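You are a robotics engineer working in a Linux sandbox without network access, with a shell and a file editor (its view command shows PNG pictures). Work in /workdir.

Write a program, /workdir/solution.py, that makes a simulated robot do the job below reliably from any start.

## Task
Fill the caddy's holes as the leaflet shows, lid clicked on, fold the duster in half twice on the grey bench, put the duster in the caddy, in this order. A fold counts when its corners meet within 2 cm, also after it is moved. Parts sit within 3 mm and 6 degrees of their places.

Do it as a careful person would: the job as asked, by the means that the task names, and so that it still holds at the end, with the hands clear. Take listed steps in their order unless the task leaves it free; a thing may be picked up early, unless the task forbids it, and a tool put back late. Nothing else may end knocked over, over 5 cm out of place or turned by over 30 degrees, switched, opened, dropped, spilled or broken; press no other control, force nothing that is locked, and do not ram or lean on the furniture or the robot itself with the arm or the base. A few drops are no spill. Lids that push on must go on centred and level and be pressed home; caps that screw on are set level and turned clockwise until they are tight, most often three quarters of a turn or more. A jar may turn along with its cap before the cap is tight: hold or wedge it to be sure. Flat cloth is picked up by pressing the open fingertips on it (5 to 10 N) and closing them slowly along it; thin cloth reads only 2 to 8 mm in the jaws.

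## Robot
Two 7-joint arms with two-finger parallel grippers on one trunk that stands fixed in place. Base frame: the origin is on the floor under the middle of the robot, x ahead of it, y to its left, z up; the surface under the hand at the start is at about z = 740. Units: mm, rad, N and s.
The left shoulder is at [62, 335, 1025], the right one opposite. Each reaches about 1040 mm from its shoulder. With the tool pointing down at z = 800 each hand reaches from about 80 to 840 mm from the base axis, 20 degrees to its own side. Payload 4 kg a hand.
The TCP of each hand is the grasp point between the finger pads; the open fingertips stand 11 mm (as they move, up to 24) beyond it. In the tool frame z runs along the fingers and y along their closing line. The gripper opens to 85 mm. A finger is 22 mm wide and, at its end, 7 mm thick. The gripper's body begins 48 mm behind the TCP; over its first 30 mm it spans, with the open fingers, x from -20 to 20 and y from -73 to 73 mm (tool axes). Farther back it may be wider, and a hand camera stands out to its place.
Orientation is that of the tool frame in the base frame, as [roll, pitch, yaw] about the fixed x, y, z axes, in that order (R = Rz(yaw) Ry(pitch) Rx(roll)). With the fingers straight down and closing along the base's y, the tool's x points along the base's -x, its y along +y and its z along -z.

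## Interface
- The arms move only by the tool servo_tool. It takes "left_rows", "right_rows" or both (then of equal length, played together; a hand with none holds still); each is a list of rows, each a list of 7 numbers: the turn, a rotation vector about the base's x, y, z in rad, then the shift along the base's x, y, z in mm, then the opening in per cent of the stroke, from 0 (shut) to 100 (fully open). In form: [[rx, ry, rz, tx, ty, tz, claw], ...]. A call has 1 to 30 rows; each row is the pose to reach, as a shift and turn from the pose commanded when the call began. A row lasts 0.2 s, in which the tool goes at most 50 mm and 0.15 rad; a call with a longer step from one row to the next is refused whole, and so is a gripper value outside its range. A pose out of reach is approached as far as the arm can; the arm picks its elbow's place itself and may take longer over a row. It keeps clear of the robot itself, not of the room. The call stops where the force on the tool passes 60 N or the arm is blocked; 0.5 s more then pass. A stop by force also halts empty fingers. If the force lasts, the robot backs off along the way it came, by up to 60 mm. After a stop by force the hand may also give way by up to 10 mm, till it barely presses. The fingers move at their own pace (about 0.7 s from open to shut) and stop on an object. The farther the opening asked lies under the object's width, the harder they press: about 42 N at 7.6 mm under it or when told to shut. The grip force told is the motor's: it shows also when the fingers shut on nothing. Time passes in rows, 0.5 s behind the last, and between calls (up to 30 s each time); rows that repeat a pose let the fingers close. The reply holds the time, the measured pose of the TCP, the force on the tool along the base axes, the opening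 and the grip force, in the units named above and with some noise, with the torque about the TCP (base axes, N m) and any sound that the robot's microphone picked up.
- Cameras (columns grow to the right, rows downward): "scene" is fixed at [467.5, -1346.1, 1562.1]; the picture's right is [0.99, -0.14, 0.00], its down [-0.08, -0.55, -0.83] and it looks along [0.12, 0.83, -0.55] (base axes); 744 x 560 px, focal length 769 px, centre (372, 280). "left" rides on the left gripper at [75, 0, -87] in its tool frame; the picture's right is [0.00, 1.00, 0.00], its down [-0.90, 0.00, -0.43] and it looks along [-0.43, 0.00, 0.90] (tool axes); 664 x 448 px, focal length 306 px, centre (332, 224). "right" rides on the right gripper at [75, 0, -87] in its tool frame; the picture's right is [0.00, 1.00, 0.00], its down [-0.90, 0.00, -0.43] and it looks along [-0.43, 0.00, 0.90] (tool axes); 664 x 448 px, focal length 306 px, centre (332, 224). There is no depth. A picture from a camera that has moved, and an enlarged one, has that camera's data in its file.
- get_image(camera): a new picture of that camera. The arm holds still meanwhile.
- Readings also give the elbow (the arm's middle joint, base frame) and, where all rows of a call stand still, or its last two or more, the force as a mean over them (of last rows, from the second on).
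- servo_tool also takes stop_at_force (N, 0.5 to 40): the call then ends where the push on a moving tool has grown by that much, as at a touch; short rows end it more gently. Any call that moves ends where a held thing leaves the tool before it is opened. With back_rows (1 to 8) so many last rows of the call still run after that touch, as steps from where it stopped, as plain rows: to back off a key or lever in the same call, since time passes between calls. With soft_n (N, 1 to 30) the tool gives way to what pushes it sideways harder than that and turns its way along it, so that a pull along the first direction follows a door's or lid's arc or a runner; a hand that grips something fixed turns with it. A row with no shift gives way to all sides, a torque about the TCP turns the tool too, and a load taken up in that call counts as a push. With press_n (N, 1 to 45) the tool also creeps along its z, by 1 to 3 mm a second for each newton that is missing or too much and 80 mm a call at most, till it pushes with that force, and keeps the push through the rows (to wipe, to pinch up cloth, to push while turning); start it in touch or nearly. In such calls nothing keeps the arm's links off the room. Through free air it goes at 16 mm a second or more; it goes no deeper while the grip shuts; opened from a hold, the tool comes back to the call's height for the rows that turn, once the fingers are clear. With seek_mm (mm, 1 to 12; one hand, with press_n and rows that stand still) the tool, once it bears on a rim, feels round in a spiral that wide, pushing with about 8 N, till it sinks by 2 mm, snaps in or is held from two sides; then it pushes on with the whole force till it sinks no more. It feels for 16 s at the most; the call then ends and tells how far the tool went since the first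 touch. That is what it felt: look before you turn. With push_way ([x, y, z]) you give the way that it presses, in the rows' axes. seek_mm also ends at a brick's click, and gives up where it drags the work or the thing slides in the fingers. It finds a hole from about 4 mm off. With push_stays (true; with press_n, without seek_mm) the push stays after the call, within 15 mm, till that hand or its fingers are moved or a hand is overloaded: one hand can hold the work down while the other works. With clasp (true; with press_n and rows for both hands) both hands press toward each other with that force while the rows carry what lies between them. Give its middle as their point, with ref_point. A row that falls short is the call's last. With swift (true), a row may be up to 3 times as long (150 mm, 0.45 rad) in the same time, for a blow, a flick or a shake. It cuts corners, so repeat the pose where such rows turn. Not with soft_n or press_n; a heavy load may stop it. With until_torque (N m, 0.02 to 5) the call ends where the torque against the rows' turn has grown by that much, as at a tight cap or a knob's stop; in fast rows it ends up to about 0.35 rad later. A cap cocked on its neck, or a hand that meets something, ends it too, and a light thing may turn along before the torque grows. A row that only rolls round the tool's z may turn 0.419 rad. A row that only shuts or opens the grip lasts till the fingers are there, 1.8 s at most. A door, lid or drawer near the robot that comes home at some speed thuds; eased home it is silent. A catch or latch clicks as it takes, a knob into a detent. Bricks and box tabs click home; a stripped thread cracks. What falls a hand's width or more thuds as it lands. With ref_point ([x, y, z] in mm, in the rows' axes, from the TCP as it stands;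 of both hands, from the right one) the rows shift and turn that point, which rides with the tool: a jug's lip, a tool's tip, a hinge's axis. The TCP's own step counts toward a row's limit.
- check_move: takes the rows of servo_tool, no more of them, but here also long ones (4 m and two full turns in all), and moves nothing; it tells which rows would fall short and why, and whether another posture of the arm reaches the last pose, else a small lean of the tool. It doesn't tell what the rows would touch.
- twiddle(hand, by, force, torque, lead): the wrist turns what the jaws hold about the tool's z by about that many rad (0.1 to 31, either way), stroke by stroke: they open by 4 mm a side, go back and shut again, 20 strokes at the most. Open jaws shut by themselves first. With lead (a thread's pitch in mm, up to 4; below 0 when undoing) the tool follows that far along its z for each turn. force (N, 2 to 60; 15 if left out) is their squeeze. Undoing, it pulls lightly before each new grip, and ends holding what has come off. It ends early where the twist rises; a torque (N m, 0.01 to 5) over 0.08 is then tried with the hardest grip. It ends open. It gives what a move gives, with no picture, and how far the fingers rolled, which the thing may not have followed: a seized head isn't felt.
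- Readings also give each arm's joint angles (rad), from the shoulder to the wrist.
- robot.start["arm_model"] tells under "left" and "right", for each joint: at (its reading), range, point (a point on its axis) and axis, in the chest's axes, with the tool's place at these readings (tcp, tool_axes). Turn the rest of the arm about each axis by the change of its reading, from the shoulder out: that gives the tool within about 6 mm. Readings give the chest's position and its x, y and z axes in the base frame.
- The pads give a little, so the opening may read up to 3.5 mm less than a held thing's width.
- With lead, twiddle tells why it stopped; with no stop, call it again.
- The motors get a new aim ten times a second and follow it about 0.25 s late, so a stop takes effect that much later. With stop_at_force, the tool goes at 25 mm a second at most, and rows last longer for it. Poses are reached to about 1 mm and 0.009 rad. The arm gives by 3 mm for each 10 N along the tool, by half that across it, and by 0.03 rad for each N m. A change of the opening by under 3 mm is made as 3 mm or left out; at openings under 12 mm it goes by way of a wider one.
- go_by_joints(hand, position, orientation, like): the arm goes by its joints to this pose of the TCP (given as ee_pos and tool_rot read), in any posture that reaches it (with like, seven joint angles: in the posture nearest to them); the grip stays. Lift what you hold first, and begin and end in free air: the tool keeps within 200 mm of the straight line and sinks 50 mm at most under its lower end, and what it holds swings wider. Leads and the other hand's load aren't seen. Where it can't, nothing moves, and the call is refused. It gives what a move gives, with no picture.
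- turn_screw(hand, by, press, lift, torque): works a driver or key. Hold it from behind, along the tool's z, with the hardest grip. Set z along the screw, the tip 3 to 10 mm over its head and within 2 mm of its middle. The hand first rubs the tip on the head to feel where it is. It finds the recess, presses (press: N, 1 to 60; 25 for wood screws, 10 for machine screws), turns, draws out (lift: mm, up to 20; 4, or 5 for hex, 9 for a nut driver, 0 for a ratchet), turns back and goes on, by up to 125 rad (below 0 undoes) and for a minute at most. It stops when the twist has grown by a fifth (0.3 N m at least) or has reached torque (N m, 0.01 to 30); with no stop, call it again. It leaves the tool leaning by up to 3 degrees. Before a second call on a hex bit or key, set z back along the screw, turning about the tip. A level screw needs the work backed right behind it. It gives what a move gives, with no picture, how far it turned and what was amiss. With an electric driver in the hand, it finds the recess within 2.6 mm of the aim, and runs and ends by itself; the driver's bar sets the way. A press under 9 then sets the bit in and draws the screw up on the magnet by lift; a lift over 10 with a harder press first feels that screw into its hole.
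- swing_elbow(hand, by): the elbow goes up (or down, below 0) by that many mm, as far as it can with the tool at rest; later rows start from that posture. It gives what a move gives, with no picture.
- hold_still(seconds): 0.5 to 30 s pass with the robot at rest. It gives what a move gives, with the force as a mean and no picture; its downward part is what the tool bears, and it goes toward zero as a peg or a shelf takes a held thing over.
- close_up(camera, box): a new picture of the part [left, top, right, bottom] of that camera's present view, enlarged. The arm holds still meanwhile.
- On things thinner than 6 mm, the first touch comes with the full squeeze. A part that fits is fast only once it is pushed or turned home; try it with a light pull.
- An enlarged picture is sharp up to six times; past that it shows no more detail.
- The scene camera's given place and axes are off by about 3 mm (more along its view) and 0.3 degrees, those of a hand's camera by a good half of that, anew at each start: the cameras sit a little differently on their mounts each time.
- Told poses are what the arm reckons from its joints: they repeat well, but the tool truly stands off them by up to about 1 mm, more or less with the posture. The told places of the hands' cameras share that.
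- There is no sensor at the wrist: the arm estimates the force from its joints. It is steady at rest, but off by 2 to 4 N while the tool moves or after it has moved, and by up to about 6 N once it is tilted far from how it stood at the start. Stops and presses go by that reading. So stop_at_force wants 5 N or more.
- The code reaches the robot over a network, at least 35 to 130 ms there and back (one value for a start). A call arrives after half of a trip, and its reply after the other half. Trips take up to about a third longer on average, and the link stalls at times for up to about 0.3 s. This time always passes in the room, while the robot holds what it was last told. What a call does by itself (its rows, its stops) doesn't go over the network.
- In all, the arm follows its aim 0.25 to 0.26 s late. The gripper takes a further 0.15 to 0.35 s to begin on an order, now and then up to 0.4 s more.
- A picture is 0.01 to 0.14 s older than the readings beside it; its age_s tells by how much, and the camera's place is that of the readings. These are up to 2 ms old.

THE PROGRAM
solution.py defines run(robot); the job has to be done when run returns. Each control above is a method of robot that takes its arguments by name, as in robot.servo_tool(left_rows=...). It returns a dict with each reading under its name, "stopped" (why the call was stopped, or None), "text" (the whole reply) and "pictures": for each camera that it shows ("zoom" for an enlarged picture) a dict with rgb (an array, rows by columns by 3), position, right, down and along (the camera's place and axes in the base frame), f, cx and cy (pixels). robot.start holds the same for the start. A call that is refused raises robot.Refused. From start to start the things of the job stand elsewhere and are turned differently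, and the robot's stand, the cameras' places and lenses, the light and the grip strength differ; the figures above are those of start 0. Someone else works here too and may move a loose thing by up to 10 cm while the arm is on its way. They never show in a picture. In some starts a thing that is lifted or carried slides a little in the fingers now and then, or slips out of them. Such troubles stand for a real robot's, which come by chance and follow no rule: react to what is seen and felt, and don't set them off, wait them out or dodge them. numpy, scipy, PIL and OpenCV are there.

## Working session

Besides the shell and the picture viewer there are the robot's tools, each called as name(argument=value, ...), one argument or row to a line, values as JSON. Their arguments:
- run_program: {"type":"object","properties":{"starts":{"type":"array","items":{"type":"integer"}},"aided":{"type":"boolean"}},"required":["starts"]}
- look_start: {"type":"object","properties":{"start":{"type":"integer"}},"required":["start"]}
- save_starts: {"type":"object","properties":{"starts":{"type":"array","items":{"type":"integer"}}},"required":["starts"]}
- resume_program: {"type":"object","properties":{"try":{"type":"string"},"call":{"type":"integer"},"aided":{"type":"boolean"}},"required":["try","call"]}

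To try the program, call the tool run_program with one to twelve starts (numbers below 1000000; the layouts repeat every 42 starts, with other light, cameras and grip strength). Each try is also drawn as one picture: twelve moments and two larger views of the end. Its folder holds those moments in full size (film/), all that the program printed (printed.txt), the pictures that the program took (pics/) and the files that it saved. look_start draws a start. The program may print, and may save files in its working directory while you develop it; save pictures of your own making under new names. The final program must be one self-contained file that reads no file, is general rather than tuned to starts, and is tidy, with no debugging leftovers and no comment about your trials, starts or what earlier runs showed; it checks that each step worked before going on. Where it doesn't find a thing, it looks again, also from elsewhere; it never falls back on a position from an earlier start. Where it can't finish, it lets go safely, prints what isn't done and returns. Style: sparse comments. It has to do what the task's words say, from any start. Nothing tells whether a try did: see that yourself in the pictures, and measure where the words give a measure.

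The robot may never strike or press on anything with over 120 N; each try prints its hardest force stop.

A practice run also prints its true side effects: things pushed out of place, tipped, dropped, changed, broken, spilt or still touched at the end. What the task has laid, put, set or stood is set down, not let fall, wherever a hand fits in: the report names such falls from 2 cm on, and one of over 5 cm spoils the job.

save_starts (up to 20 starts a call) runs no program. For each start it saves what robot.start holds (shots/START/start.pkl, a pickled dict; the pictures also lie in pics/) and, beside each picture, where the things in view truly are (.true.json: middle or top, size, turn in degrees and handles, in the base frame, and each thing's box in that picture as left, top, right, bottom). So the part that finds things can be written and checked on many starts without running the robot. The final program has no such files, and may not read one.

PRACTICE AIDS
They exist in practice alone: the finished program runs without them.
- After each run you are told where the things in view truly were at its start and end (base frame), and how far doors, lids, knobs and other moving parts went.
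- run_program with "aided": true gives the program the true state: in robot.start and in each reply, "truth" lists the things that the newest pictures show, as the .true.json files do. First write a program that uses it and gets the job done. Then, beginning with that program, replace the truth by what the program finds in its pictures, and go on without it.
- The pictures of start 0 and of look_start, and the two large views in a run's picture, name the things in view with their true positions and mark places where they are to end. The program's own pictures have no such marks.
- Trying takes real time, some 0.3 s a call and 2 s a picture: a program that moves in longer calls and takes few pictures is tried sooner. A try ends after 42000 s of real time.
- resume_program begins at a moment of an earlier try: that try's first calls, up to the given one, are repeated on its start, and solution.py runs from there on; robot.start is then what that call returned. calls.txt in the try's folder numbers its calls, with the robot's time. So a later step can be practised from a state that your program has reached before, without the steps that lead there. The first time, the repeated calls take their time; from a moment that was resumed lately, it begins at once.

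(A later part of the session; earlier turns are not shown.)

View /workdir/tmp/a.png

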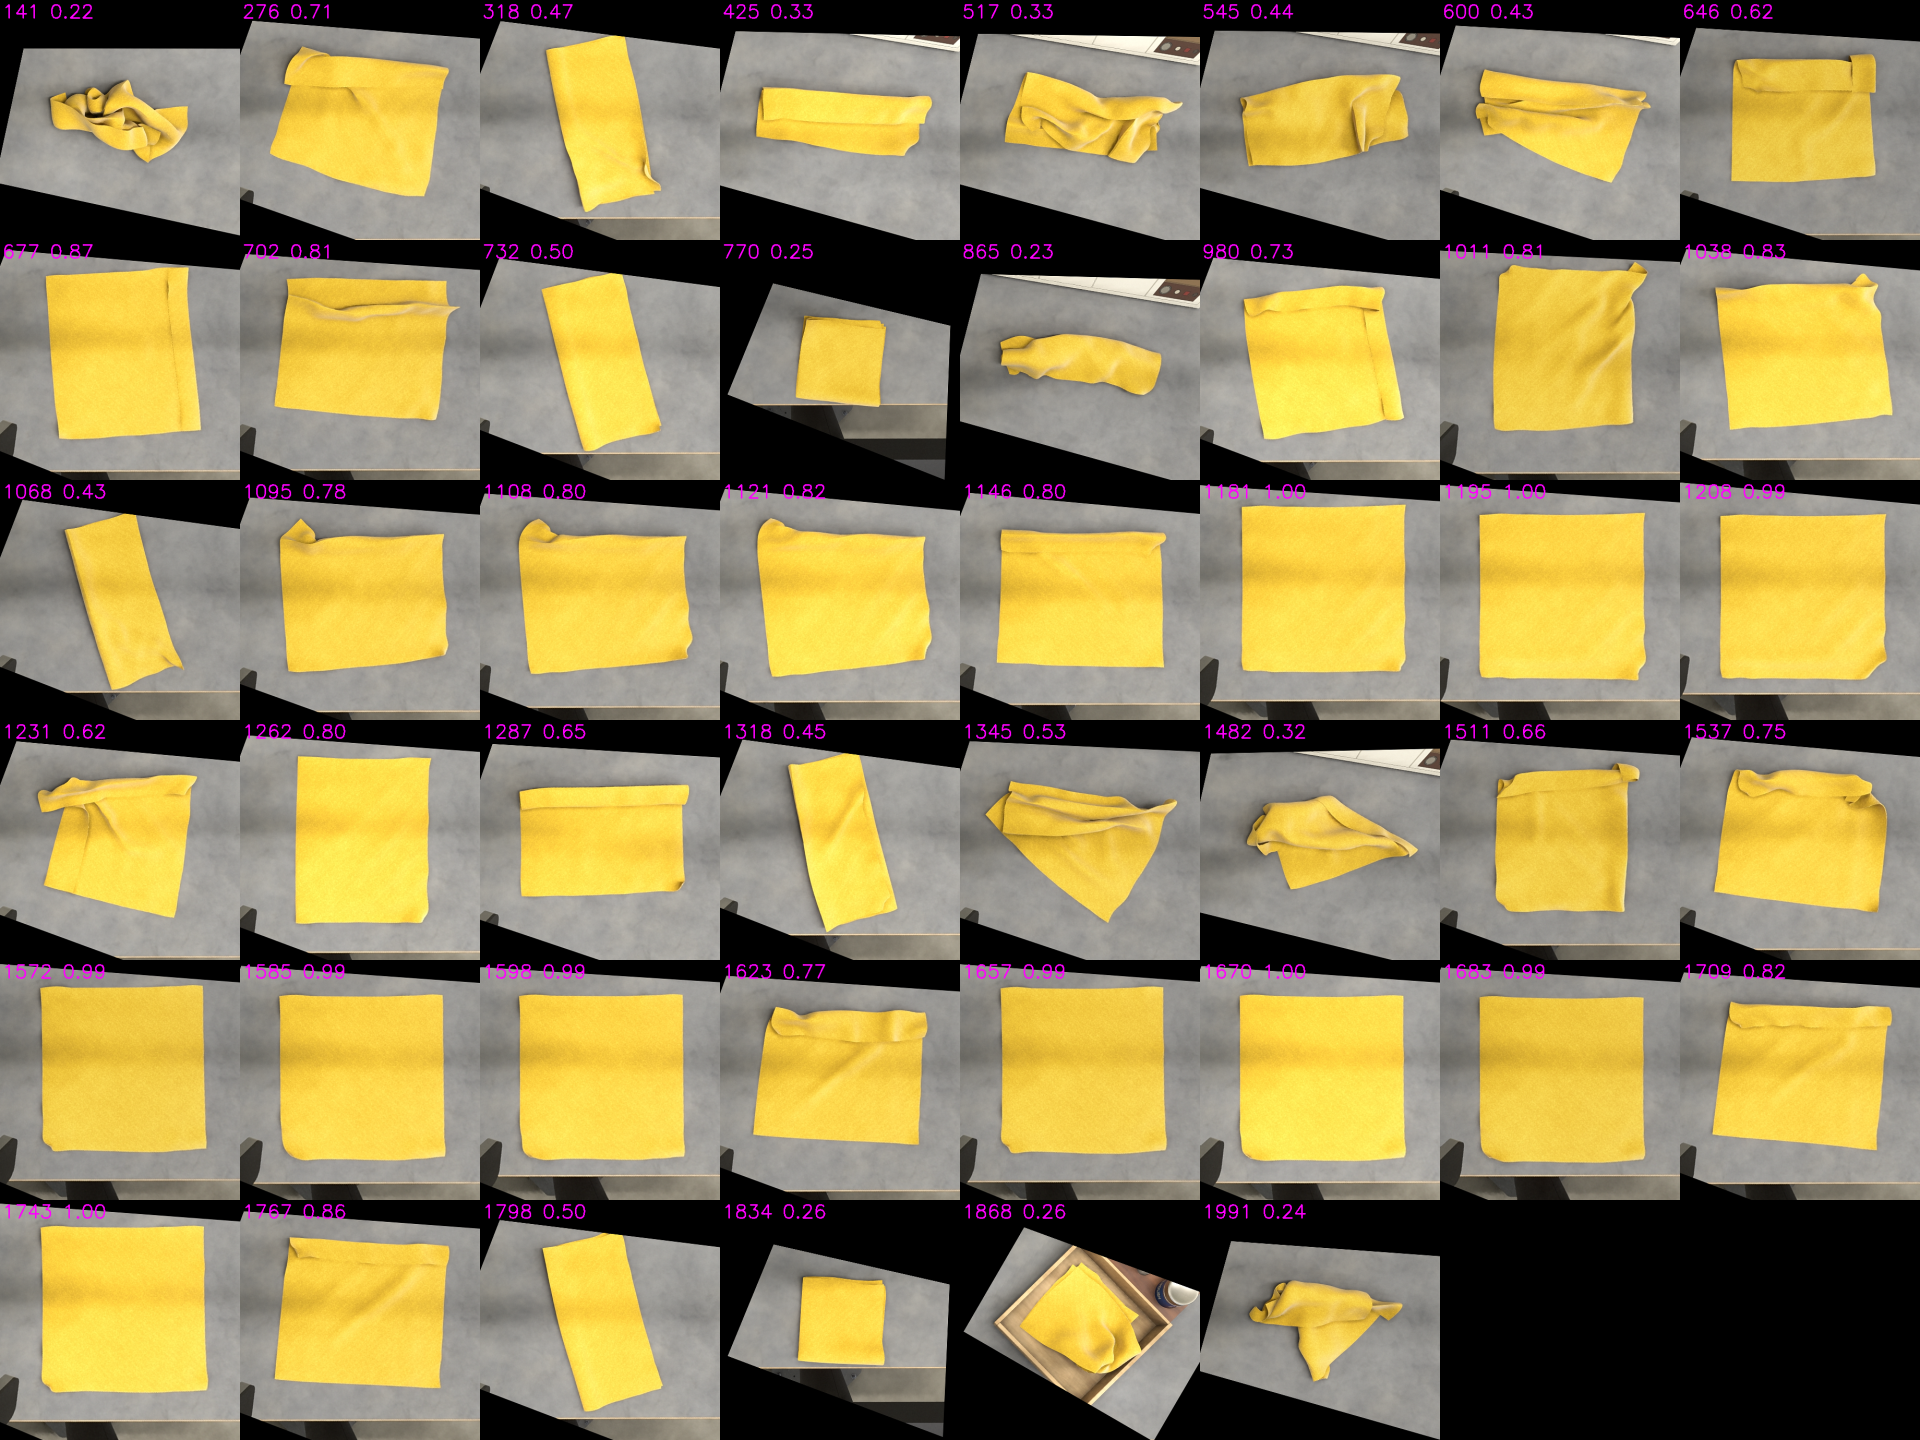

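```bash
cd /workdir && ls && ls src tmp keep && wc -l src/*.py solution.py && cmp solution.py tmp/solution_111.py && echo same
```

```text
dev
keep
pics
runs
shots
solution.py
src
start0
tmp
keep:
084_start25.pkl
084_start26.pkl
084_start32.pkl
084_start33.pkl
084_start34.pkl
084_start35.pkl
084_start37.pkl
084_start38.pkl
084_start43.pkl
084_start45.pkl
084_start60.pkl
094_100.tar
094_101.tar
094_104.tar
094_105.tar
094_108.tar
094_25.tar
094_26.tar
094_31.tar
094_32.tar
094_33.tar
094_34.tar
094_36.tar
095_100.tar
095_101.tar
095_104.tar
095_105.tar
095_25.tar
095_26.tar
095_3.tar
095_31.tar
095_32.tar
095_33.tar
095_34.tar
095_36.tar
096_100.tar
096_101.tar
096_104.tar
096_105.tar
096_25.tar
096_26.tar
096_3.tar
096_31.tar
096_32.tar
096_33.tar
096_34.tar
096_36.tar
097_211.tar
097_213.tar
097_219.tar
097_228.tar
097_230.tar
097_231.tar
097_234.tar
097_236.tar
097_241.tar
097_243.tar
097_246.tar
097_249.tar
104.tar
105.tar
106.tar
110.tar
111.tar
111b.tar
surveys.pkl

src:
a_motion.py
b_vision.py
c_world.py
d_parts.py
e_outline.py
f_cloth.py
g_brink.py
h_duster.py
i_run.py

tmp:
a.png
b.png
b.txt
b1.py
b2.py
built.py
c.png
cad.py
cast.py
cz.py
dr.py
dr2.py
e.py
e1.py
e2.py
e3.py
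e4.py
e5.py
exp
f1.py
f2.py
f_foldunder.py
f_old.py
fit.py
furn.py
g.py
g_brink_v1.py
g_foldunder.py
g_midline.py
g_under.py
h1.py
h2.py
h_duster_v1.py
head.py
head2.py
head3.py
holds.pkl
ins.py
k1.py
k2.py
kin.py
l.py
lay.py
layouts.pkl
lie.py
lie2.py
lie3.py
lk.py
ln.py
m.png
m1.py
m2.png
m2.py
m3.py
m4.py
m5.py
m6.py
moves.py
nz.py
o.txt
p.py
q.py
r.py
s.py
s1.py
s2.pkl
s2.py
save_ins.py
seen.pkl
seen.py
seen2.py
slides.pkl
slides.py
solution_086.py
solution_106.py
solution_111.py
src_076
src_079
src_082
src_084
src_086
src_094
src_096
src_097
src_101
src_104
src_105
src_110
stub_carry.py
stub_fill.py
stub_full.py
stub_lost.py
stub_probe.py
stub_redo.py
stub_scoop.py
stub_stress.py
t.py
t1.py
t2.py
t3.py
t4.py
t5.py
t6.py
t7.py
t8.py
tips.py
tips18.pkl
u1.py
u2.py
v.py
v1.py
v2.py
v3.py
w1.py
w2.py
w3.py
w4.py
w5.py
w6.py
w7.py
w8.py
x1.py
x2.py
y1.py
y2.py
y3.py
y4.py
y5.py
y6.py
z.py
zz.py
   317 src/a_motion.py
   396 src/b_vision.py
   418 src/c_world.py
   546 src/d_parts.py
   115 src/e_outline.py
   271 src/f_cloth.py
   286 src/g_brink.py
   466 src/h_duster.py
    28 src/i_run.py
  2798 solution.py
  5641 total
same
```

```bash
cd /workdir && cat src/b_vision.py
```

```text
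class View:
    """A picture with its camera. Its tones are log red/green, blue/green and brightness against the bench."""

    def __init__(self, picture, cast=None):
        self.rgb = np.ascontiguousarray(picture["rgb"], np.uint8)
        self.origin = np.array(picture["position"], float)
        self.frame = np.array([picture["right"], picture["down"], picture["along"]], float).T
        self.f = float(picture["f"])
        self.centre = np.array([picture["cx"], picture["cy"]], float) - 0.5
        self.size = np.array(self.rgb.shape[1::-1])
        self.open = np.ones(self.rgb.shape[:2], np.float32)
        self.log = np.log(self.rgb.astype(np.float32) + 8)
        self.tensors = {}
        self.balance(cast)

    def balance(self, cast, bench=None):
        red, green, blue = cv2.split(cv2.GaussianBlur(self.log, (0, 0), 0.8))
        tones = np.dstack([red - green, blue - green, green])
        low, high = bench or ((400, -600), (800, 500))
        pixels = np.dstack(np.meshgrid(np.arange(0, self.size[0], 6), np.arange(0, self.size[1], 6)))
        ground = self.on_level(pixels, BENCH_Z)[..., :2]
        some = tones[::6, ::6]
        on_bench = np.all((ground > low) & (ground < high), -1)

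        def greys(tone, within):
            grey = np.all(np.abs(some[..., :2] - tone) < within, -1) & (some[..., 2] > 4.2)
            return next(some[chosen] for chosen in (grey & on_bench, grey, np.ones_like(grey)) if chosen.sum() >= 100)

        usual = np.median(greys(bench_tone(greys(0, 0.3)) if cast is None else cast, 0.06), 0)
        self.cast = usual[:2] if cast is None else cast
        self.tones = tones - np.float32([*self.cast, usual[2]])

    def ride(self, pos, axes, width, offset):
        """Corrects the place of a hand's camera and blanks out its own fingers."""
        self.origin = self.origin + axes @ offset
        half, tip = width / 2, fingertip(width)
        boxes = [((-12, 12), (half - 1, half + 10), (tip - 40, tip + 1)),
                 ((-12, 12), (half, half + 16), (tip - 45, tip - 6)),
                 ((-19, 19), (half + 2, half + 36), (tip - 62, tip - 37)),
                 ((-20, 20), (0, 75), (-70, -47))]
        for box, side in itertools.product(boxes, (1, -1)):
            self.blank(pos + (lattice(*box) * [1, side, 1]) @ axes.T)

    def blank(self, points):
        """Leaves out the part of the picture that a convex thing with these points covers."""
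        pixels = np.clip(self.project(points), -5000, 5000).astype(np.int32)
        self.open = cv2.fillConvexPoly(self.open.copy(), cv2.convexHull(pixels), 0.0)

    def without(self, things, heap=()):
        """This view with these things left out, and the yellow that reaches these places on the bench."""
        view = copy.copy(self)
        if len(heap):
            labels = cv2.connectedComponents(cv2.dilate(self.yellow().astype(np.uint8), np.ones((3, 3))))[1]
            pixels = self.project(np.c_[heap, np.full(len(heap), BENCH_Z + 14)])
            columns, rows = pixels[np.all((pixels > 0) & (pixels < self.size - 1), 1)].astype(int).T
            view.open = self.open * ~(np.isin(labels, labels[rows, columns]) & (labels > 0))
        for points in things:
            if np.all((points - self.origin) @ self.frame[:, 2] > 5):
                view.blank(points)
        return view

    def yellow(self):
        """Where the picture shows the duster."""
        red, blue, light = cv2.split(self.tones)
        sure = (blue < -0.6) & (red < 0.4) & (light > -0.9) & (self.open > 0)
        likely = (blue < -0.33 - 0.3 * np.maximum(red - 0.1, 0)) & (red < 0.42)
        count, labels = cv2.connectedComponents(likely.astype(np.uint8), connectivity=4)
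        votes = np.bincount(labels[sure], minlength=count)
        return likely & (votes > max(30, 0.03 * votes.max()))[labels]

    def project(self, points):
        local = (np.asarray(points) - self.origin) @ self.frame
        return self.f * local[..., :2] / np.maximum(local[..., 2:], 1e-3) + self.centre

    def rays(self, pixels):
        flat = (np.asarray(pixels, float) - self.centre) / self.f
        return np.concatenate([flat, np.ones_like(flat[..., :1])], -1) @ self.frame.T

    def on_level(self, pixels, z):
        rays = self.rays(pixels)
        return self.origin + rays * (z - self.origin[2]) / np.minimum(rays[..., 2:], -1e-3)

    def scale(self, point):
        """Pixels to a millimetre at this point."""
        return self.f / max((np.asarray(point) - self.origin) @ self.frame[:, 2], 30.0)

    def shows(self, points):
        return sample(self.open, self.project(points)) > 0.9

    def tensor(self, blur):
        step = max(0, round(2 * math.log2(max(blur, 0.1) / 0.8)))
        if step not in self.tensors:
            blur = 0.8 * 2 ** (step / 2)
            fine = max(0.7, blur / 2)
            smooth = cv2.GaussianBlur(self.log, (0, 0), fine)
            gx, gy = (cv2.Sobel(smooth, cv2.CV_32F, i, 1 - i, scale=0.125) for i in (1, 0))
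            products = np.dstack([(a * b).mean(2) for a, b in ((gx, gx), (gx, gy), (gy, gy))])
            self.tensors[step] = cv2.GaussianBlur(products, (0, 0), blur) * 9 * math.hypot(fine, 0.8) * blur
        return self.tensors[step]


def bench_tone(tones):
    """The colour of the bench among these tones: of all large things it is the bluest."""
    order = np.argsort(tones[:, 1] - tones[:, 0])
    return np.median(tones[order[int(0.6 * len(order)):int(0.9 * len(order))], :2], 0)


def sample(image, pixels):
    flat = np.clip(np.reshape(pixels, (-1, 2)), -9, 9999).astype(np.float32)
    padded = np.resize(flat, (-(-len(flat) // 500), 500, 2))
    values = cv2.remap(image, padded, None, cv2.INTER_LINEAR).reshape(-1, *image.shape[2:])
    return values[:len(flat)].reshape(np.shape(pixels)[:-1] + image.shape[2:])


TONES = {
    "red": ((0.55, -0.35, -1.5), (1.0, 0.05, 0.0)),
    "white": ((-0.04, -0.07, 0.3), (0.05, 0.04, 1.5)),
    "paper": ((-0.04, -0.09, 0.2), (0.06, 0.03, 1.5)),
    "pale": ((-0.03, -0.14, 0.0), (0.06, 0.03, 1.5)),
    "cream": ((-0.02, -0.25, 0.25), (0.1, -0.04, 1.5)),
    "blue": ((-1.2, 0.15, -1.5), (-0.1, 0.9, 0.1)),
    "bristle": ((0.05, -0.24, -1.4), (0.16, -0.07, 0.0)),
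    "brass": ((0.1, -0.9, -1.2), (0.3, -0.4, 0.4)),
    "handle": ((0.19, -0.4, -1.5), (0.5, -0.1, -0.1)),
    "steel": ((-0.03, -0.13, -0.4), (0.06, 0.04, 1.5)),
    "tray": ((0.08, -0.33, -0.3), (0.19, -0.19, 0.7)),
    "block": ((0.14, -0.26, -0.7), (0.42, -0.03, 0.1)),
    "bench": ((-0.04, -0.03, -0.5), (0.02, 0.08, 0.25)),
}


def likeness(tones, low, high):
    outside = np.maximum(np.maximum(low - tones, tones - high), 0) / np.float32([0.04, 0.04, 0.15])
    return np.exp(-0.5 * (outside ** 2).sum(-1))


class Shape:
    """The edges and coloured spots of a thing, in a frame at the middle of its foot."""

    def __init__(self, profile=()):
        self.profile = np.array(profile, float)
        self.edges = np.zeros((0, 4, 3))
        self.spots = np.zeros((0, 4, 3))

    def edge(self, points, tangents, face, other_face):
        rows = np.stack(np.broadcast_arrays(points, tangents, face, other_face), 1)
        self.edges = np.concatenate([self.edges, rows])
        return self

    def line(self, a, b, count, face=UP, other_face=UP):
        a, b = np.array(a, float), np.array(b, float)
        return self.edge(a + np.outer((np.arange(count) + 0.5) / count, b - a), unit(b - a), face, other_face)

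    def frame(self, middle, half, z, count):
        corners = [at(np.add(middle, np.multiply(half, s)), z) for s in ((1, 1), (-1, 1), (-1, -1), (1, -1))]
        for k in range(4):
            self.line(corners[k - 1], corners[k], count)
        return self

    def ring(self, radius, z, count, end=0, middle=(0, 0)):
        """A circle on the side of a round thing (inside, for a radius below 0), or at its upper (1) or lower (-1) end."""
        out = np.array([at(way(a), 0) for a in (np.arange(count) + 0.5) * 2 * math.pi / count])
        return self.edge(at(middle, z) + radius * out, np.cross(UP, out), out, end * UP if end else out)

    def spot(self, tone, points, facing=UP):
        rows = np.stack(np.broadcast_arrays(np.atleast_2d(points), unit(facing), *TONES[tone]), 1)
        self.spots = np.concatenate([self.spots, rows])
        return self

    def above(self, z):
        """This shape without its edges under a height."""
        shape = copy.copy(self)
        shape.edges = self.edges[self.edges[:, 0, 2] > z]
        return shape

    def facing(self, view, origins, axes):
        """The camera's place in the thing's frame; a round thing is spun to face it."""
        eye = np.einsum("nij,ni->nj", axes, view.origin - origins)
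        if not len(self.profile):
            return eye, axes
        spun = axes @ turn(np.outer(np.arctan2(eye[:, 1], eye[:, 0]), UP))
        return np.stack([np.hypot(eye[:, 0], eye[:, 1]), 0 * eye[:, 0], eye[:, 2]], 1), spun

    def covered(self, points, eye):
        """Whether the top of a round thing hides these points."""
        if not len(self.profile):
            return np.zeros(points.shape[:2], bool)
        radius, top = self.profile[-1]
        sight = eye[:, None] - points
        share = (top - points[..., 2]) / np.maximum(sight[..., 2], 1e-3)
        crossing = points[..., :2] + share[..., None] * sight[..., :2]
        return (points[..., 2] < top - 12) & ((crossing ** 2).sum(-1) < (radius - 0.3) ** 2)

    def outline(self, view, origins, axes, every=1):
        eye, axes = self.facing(view, origins, axes)
        points, tangents, face, other_face = self.edges[::every].transpose(1, 0, 2)
        seen = np.maximum(eye @ face.T - (points * face).sum(1), eye @ other_face.T - (points * other_face).sum(1)) > 0
        points, tangents = (np.broadcast_to(a, (len(eye),) + a.shape) for a in (points, tangents))
        if len(self.profile) and self.profile[-1, 1] > 20:
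            z = np.repeat(np.arange(4, self.profile[-1, 1] - 2, 6 * every), 2)
            radius = np.interp(z, self.profile[:, 1], self.profile[:, 0])
            angle = np.arccos(np.minimum(radius / np.maximum(eye[:, :1], 1e-3), 1)) * np.resize([1, -1], len(z))
            sides = np.stack(np.broadcast_arrays(radius * np.cos(angle), radius * np.sin(angle), z), -1)
            points = np.concatenate([points, sides], 1)
            tangents = np.concatenate([tangents, np.broadcast_to(UP, sides.shape)], 1)
            seen = np.concatenate([seen, eye[:, :1] > radius + 0.1 * np.abs(eye[:, 2:])], 1)
        back = axes.transpose(0, 2, 1)
        return origins[:, None] + points @ back, tangents @ back, seen & ~self.covered(points, eye)

    def edge_votes(self, view, origins, axes, blur, every=1):
        points, tangents, seen = self.outline(view, origins, axes, every)
        pixels = view.project(points)
        dx, dy = np.moveaxis(view.project(points + tangents) - pixels, -1, 0)
        xx, xy, yy = np.moveaxis(sample(view.tensor(blur * view.scale(origins.mean(0))), pixels), -1, 0)
        crosswise = np.maximum(xx * dy * dy - 2 * xy * dx * dy + yy * dx * dx, 0) / (dx * dx + dy * dy + 1e-9)
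        strength = np.maximum(np.sqrt(crosswise) - np.sqrt(np.maximum(xx + yy - crosswise, 0)), 0)
        weight = seen * sample(view.open, pixels)
        return (weight * strength / (strength + 0.15)).mean(1), weight.mean(1)

    def tone_votes(self, view, origins, axes):
        eye, axes = self.facing(view, origins, axes)
        points, facing, low, high = self.spots.transpose(1, 0, 2)
        seen = eye @ facing.T - (points * facing).sum(1) > 0.2 * np.linalg.norm(eye, axis=1, keepdims=True)
        points = np.broadcast_to(points, (len(eye),) + points.shape)
        pixels = view.project(origins[:, None] + points @ axes.transpose(0, 2, 1))
        weight = (seen & ~self.covered(points, eye)) * sample(view.open, pixels)
        return (weight * likeness(sample(view.tones, pixels), low, high)).mean(1), weight.mean(1)

    def tone_score(self, views, origins, axes):
        votes, weight = np.sum([self.tone_votes(view, origins, axes) for view in views], 0)
        return votes / np.maximum(weight, 0.25)

    def edge_score(self, views, origins, axes, blur, every=1):
        votes, weight = np.sum([self.edge_votes(view, origins, axes, blur, every) for view in views], 0)
        return votes / np.maximum(weight, 0.2)

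    def score(self, views, origins, axes, blur, every=1):
        return self.edge_score(views, origins, axes, blur, every) * (0.2 + 0.8 * self.tone_score(views, origins, axes))


def standing(z=BENCH_Z, rest=np.eye(3), pivot=(0, 0, 0)):
    """Makes rows of x, y and yaw into poses of a thing with its pivot at height z, a number or a function of rows."""
    def poses(rows):
        axes = turn(np.outer(rows[:, 2], UP)) @ rest
        heights = z(rows) if callable(z) else np.full(len(rows), z)
        return np.c_[rows[:, :2], heights] - axes @ np.asarray(pivot, float), axes
    return poses


def lattice(*ranges):
    return np.stack(np.meshgrid(*ranges, indexing="ij"), -1).reshape(-1, len(ranges)).astype(float)


def refine(shape, views, poses, row, units, coarse, fine=0.5):
    """Climbs to the best pose near row, in steps and with a blur that shrink from coarse to fine."""
    near = [0, -0.5, 0.5, -1, 1, -1.7, 1.7][:{1: 7, 2: 7, 3: 5}.get(np.count_nonzero(units), 3)]
    moves = lattice(*[np.array(near) * u if u else [0] for u in units])
    row, step = np.array(row, float), float(coarse)
    for _ in range(60):
        judge = shape.score if step > 2.5 else shape.edge_score
        index = int(np.argmax(judge(views, *poses(row + 1.5 * step * moves), max(step, fine))))
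        row = row + 1.5 * step * moves[index]
        if index == 0:
            step /= 2
            if step < fine / 10:
                break
    return row, float(shape.score(views, *poses(row[None]), fine)[0])


def search(shape, views, poses, rows, units, coarse, fine=0.5, tries=3, trust=lambda row: 1):
    """The best pose among and between these rows, and its score, weighted by the trust in it."""
    def in_chunks(function, some):
        return np.concatenate([function(*poses(c)) for c in np.array_split(some, len(some) // 4000 + 1)])

    tones = in_chunks(lambda *pose: shape.tone_score(views, *pose), rows)
    rows = rows[tones >= 0.7 * tones.max() - 0.05] if tones.max() > 0.15 else rows[:1]
    if len(rows) > 1500:
        rows = rows[np.argsort(-in_chunks(lambda *pose: shape.score(views, *pose, coarse, 4), rows))[:1500]]
    scores = in_chunks(lambda *pose: shape.score(views, *pose, coarse), rows)
    found = []
    while len(rows) and len(found) < tries:
        row = rows[np.argmax(scores)]
        found.append(refine(shape, views, poses, row, units, coarse, fine))
        apart = np.linalg.norm(rows[:, :2] - row[:2], axis=1) > 4 * coarse
        rows, scores = rows[apart], scores[apart]
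    return max(((row, score * trust(row)) for row, score in found), key=lambda pair: pair[1])


PAD_BIAS = np.array([-0.1, 0.0, -0.2])
FRONT = (1, 0, 0)
BENCH_HALF = np.array([360.0, 620.0])
BLOCK_TOP, CADDY_FLOOR, TRAY_TOP = BENCH_Z + 22, BENCH_Z + 6, BENCH_Z + 34
TRAY_MIDDLE = np.array([0.0, 42.0])
HOLES = {"can": np.array([-74.0, -113.0]), "stick": np.array([-8.0, -113.0]),
         "bar": np.array([43.0, -113.0]), "brush": np.array([90.0, -113.0])}


def bar_shape():
    shape = Shape().spot("red", [(x, y, 62) for x in (-7, 7) for y in (-7, 7)])
    for k in range(4):
        out, side = at(way(k * math.pi / 2), 0), at(way((k + 1) * math.pi / 2), 0)
        shape.line(11.7 * out - 10 * side + 61.7 * UP, 11.7 * out + 10 * side + 61.7 * UP, 5, out, UP)
        shape.line(11.7 * out - 10 * side + 0.3 * UP, 11.7 * out + 10 * side + 0.3 * UP, 4, out, -UP)
        shape.line(11.7 * (out + side), 11.7 * (out + side) + 62 * UP, 7, out, side)
        shape.spot("red", [12 * out + z * UP for z in (8, 30, 52)], out)
    return shape


def block_shape(holes=tuple(HOLES)):
    shape = Shape().spot("block", [(x, y, 22) for x in (-106, -36, 18, 68, 106) for y in (-145, -95)])
    shape.line((-113, -155, 22), (113, -155, 22), 16)
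    for x in (-113, 113):
        shape.line((x, -155, 22), (x, -78, 22), 7)
    for name, radius, count in (("can", 27, 28), ("stick", 14, 20), ("brush", 9, 20)):
        if name in holes:
            shape.ring(radius, 22, count, 1, HOLES[name])
    return shape.frame(HOLES["bar"], (13, 13), 22, 6) if "bar" in holes else shape


def caddy_shape():
    shape = block_shape().frame(TRAY_MIDDLE, (113, 113), 34, 12).frame(TRAY_MIDDLE, (105, 105), 34, 8)
    return shape.spot("tray", [(x, 42 + y, 6) for x in (-75, 0, 75) for y in (-75, 0, 75)])


def leaflet_point(x, rise):
    return np.array([x, -96 + 153 * rise, 5 + 259 * rise])


def leaflet_shape():
    shape, face = Shape(), unit([0, -259, 153])
    corners = [leaflet_point(*c) for c in ((-210, 0), (210, 0), (210, 1), (-210, 1))]
    for k in range(4):
        shape.line(corners[k - 1], corners[k], 14, face, face)
    return shape.spot("paper", [leaflet_point(x, r) for x in (-195, -100, 0, 100, 195) for r in (0.05, 0.45, 0.93)], face)


def bench_shape():
    x, y = BENCH_HALF
    shape = Shape().line((-x, -y, 0), (-x, y, 0), 50).line((-x, y, 0), (x / 2, y, 0), 25)
    shape.line((-x, -y, 0), (x / 2, -y, 0), 25)
    return shape.spot("bench", [(u, v, 0) for u in (15 - x, 120 - x, 0) for v in np.linspace(15 - y, y - 15, 7)])


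def bench_end_shape(side):
    x, y = BENCH_HALF
    shape = Shape().line((-x, side * (y - 3), 0), (x / 2, side * (y - 3), 0), 25)
    return shape.spot("bench", lattice(np.arange(20 - x, 0, 40), [side * (y - 20)], [0]))


SHAPES = {
    "can": Shape([(26, 0), (26, 33), (25.2, 34), (25.2, 42)]).ring(25, 42, 40, 1).ring(-24.3, 38, 30).ring(26, 0.5, 16, -1)
    .spot("cream", [(-8, 0, 38), (10, 0, 38), (0, 14, 38), (0, -14, 38)])
    .spot("blue", [(26, 0, 15), (26, 0, 28), (22.5, 13, 22), (22.5, -13, 22), (26, 0, 5)], FRONT)
    .spot("steel", [(25, 0, 38)], FRONT),
    "lid": Shape([(27, 0), (26.5, 11)]).ring(26, 10.3, 40, 1).ring(27, 1, 40, -1)
    .spot("steel", [(0, 0, 11), (18, 0, 11), (-18, 0, 11), (0, 18, 11), (0, -18, 11)]),
    "stick": Shape([(13, 0), (13, 56)]).ring(12.6, 55.5, 28, 1).ring(12.8, 0.5, 16, -1)
    .spot("white", [(6, 0, 56), (-6, 6, 56), (-6, -6, 56)]).spot("pale", [(13, 0, z) for z in (18, 32, 46)], FRONT),
    "bar": bar_shape(),
    "brush": Shape([(8, 0), (8, 18), (10, 32), (10, 46), (8, 51), (8, 58), (12.2, 80)]).ring(12.1, 80, 28, 1)
    .ring(7.3, 0.6, 14, -1).ring(8.3, 50, 12).ring(8.3, 57, 12).spot("bristle", [(5, 0, 80), (-4, 4, 80), (-4, -4, 80)])
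    .spot("handle", [(9, 0, 26), (10, 0, 40)], FRONT).spot("brass", [(8, y, 54) for y in (-3, 0, 3)], FRONT)
    .spot("bristle", [(9.5, 0, 66), (11, 0, 74)], FRONT),
}
PARTS = tuple(SHAPES)
UPTURNED_BASE = Shape([(26, 0), (26, 42)]).ring(25.6, 42, 40, 1).spot("steel", lattice((-10, 10), (-10, 10), [42]))
UPTURNED_LABEL = Shape([(26, 0), (26, 42)]).spot("blue", [at(26 * way(angle), 37.5) for angle in (-0.5, 0, 0.5)], FRONT)


def pad_shape(width):
    """The outline of the finger pads in the tool frame, as the hand's own camera sees it."""
    shape, tip = Shape(), fingertip(width)
    for y in (width / 2, -width / 2):
        out = math.copysign(1, y)
        shape.line((10, y + 1.5 * out, tip - 2.7), (10, y + 6 * out, tip - 2.7), 12, FRONT, FRONT)
        shape.line((11, y + 6.3 * out, tip - 14), (11, y + 6.3 * out, tip - 6), 8, FRONT, FRONT)
        shape.line((-11, y, tip - 30), (-11, y, tip - 7), 12, FRONT, FRONT)
        shape.line((-5, y, tip), (5, y, tip), 12, FRONT, FRONT)
    return shape


def mount_offset(views, width):
    """Where a hand's camera truly sits against its told place, from the sight of its fingers."""
    shape, shift = pad_shape(width), np.zeros(3)
    views = [copy.copy(view) for view in views]
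    for view in views:
        view.open = np.ones_like(view.open)
    for step, reach in ((1.0, 6), (0.3, 4), (0.08, 4)):
        shifts = shift + step * lattice(*[np.arange(-reach, reach + 1)] * 3)
        votes = 0
        for view in views:
            axes = view.frame @ CAMERA_AXES.T
            origins = view.origin - (CAMERA_AT + shifts) @ axes.T
            votes += shape.edge_votes(view, origins, np.broadcast_to(axes, (len(shifts), 3, 3)), max(0.6 * step, 0.25))[0]
        shift = shifts[np.argmax(votes)]
    return shift - PAD_BIAS
```

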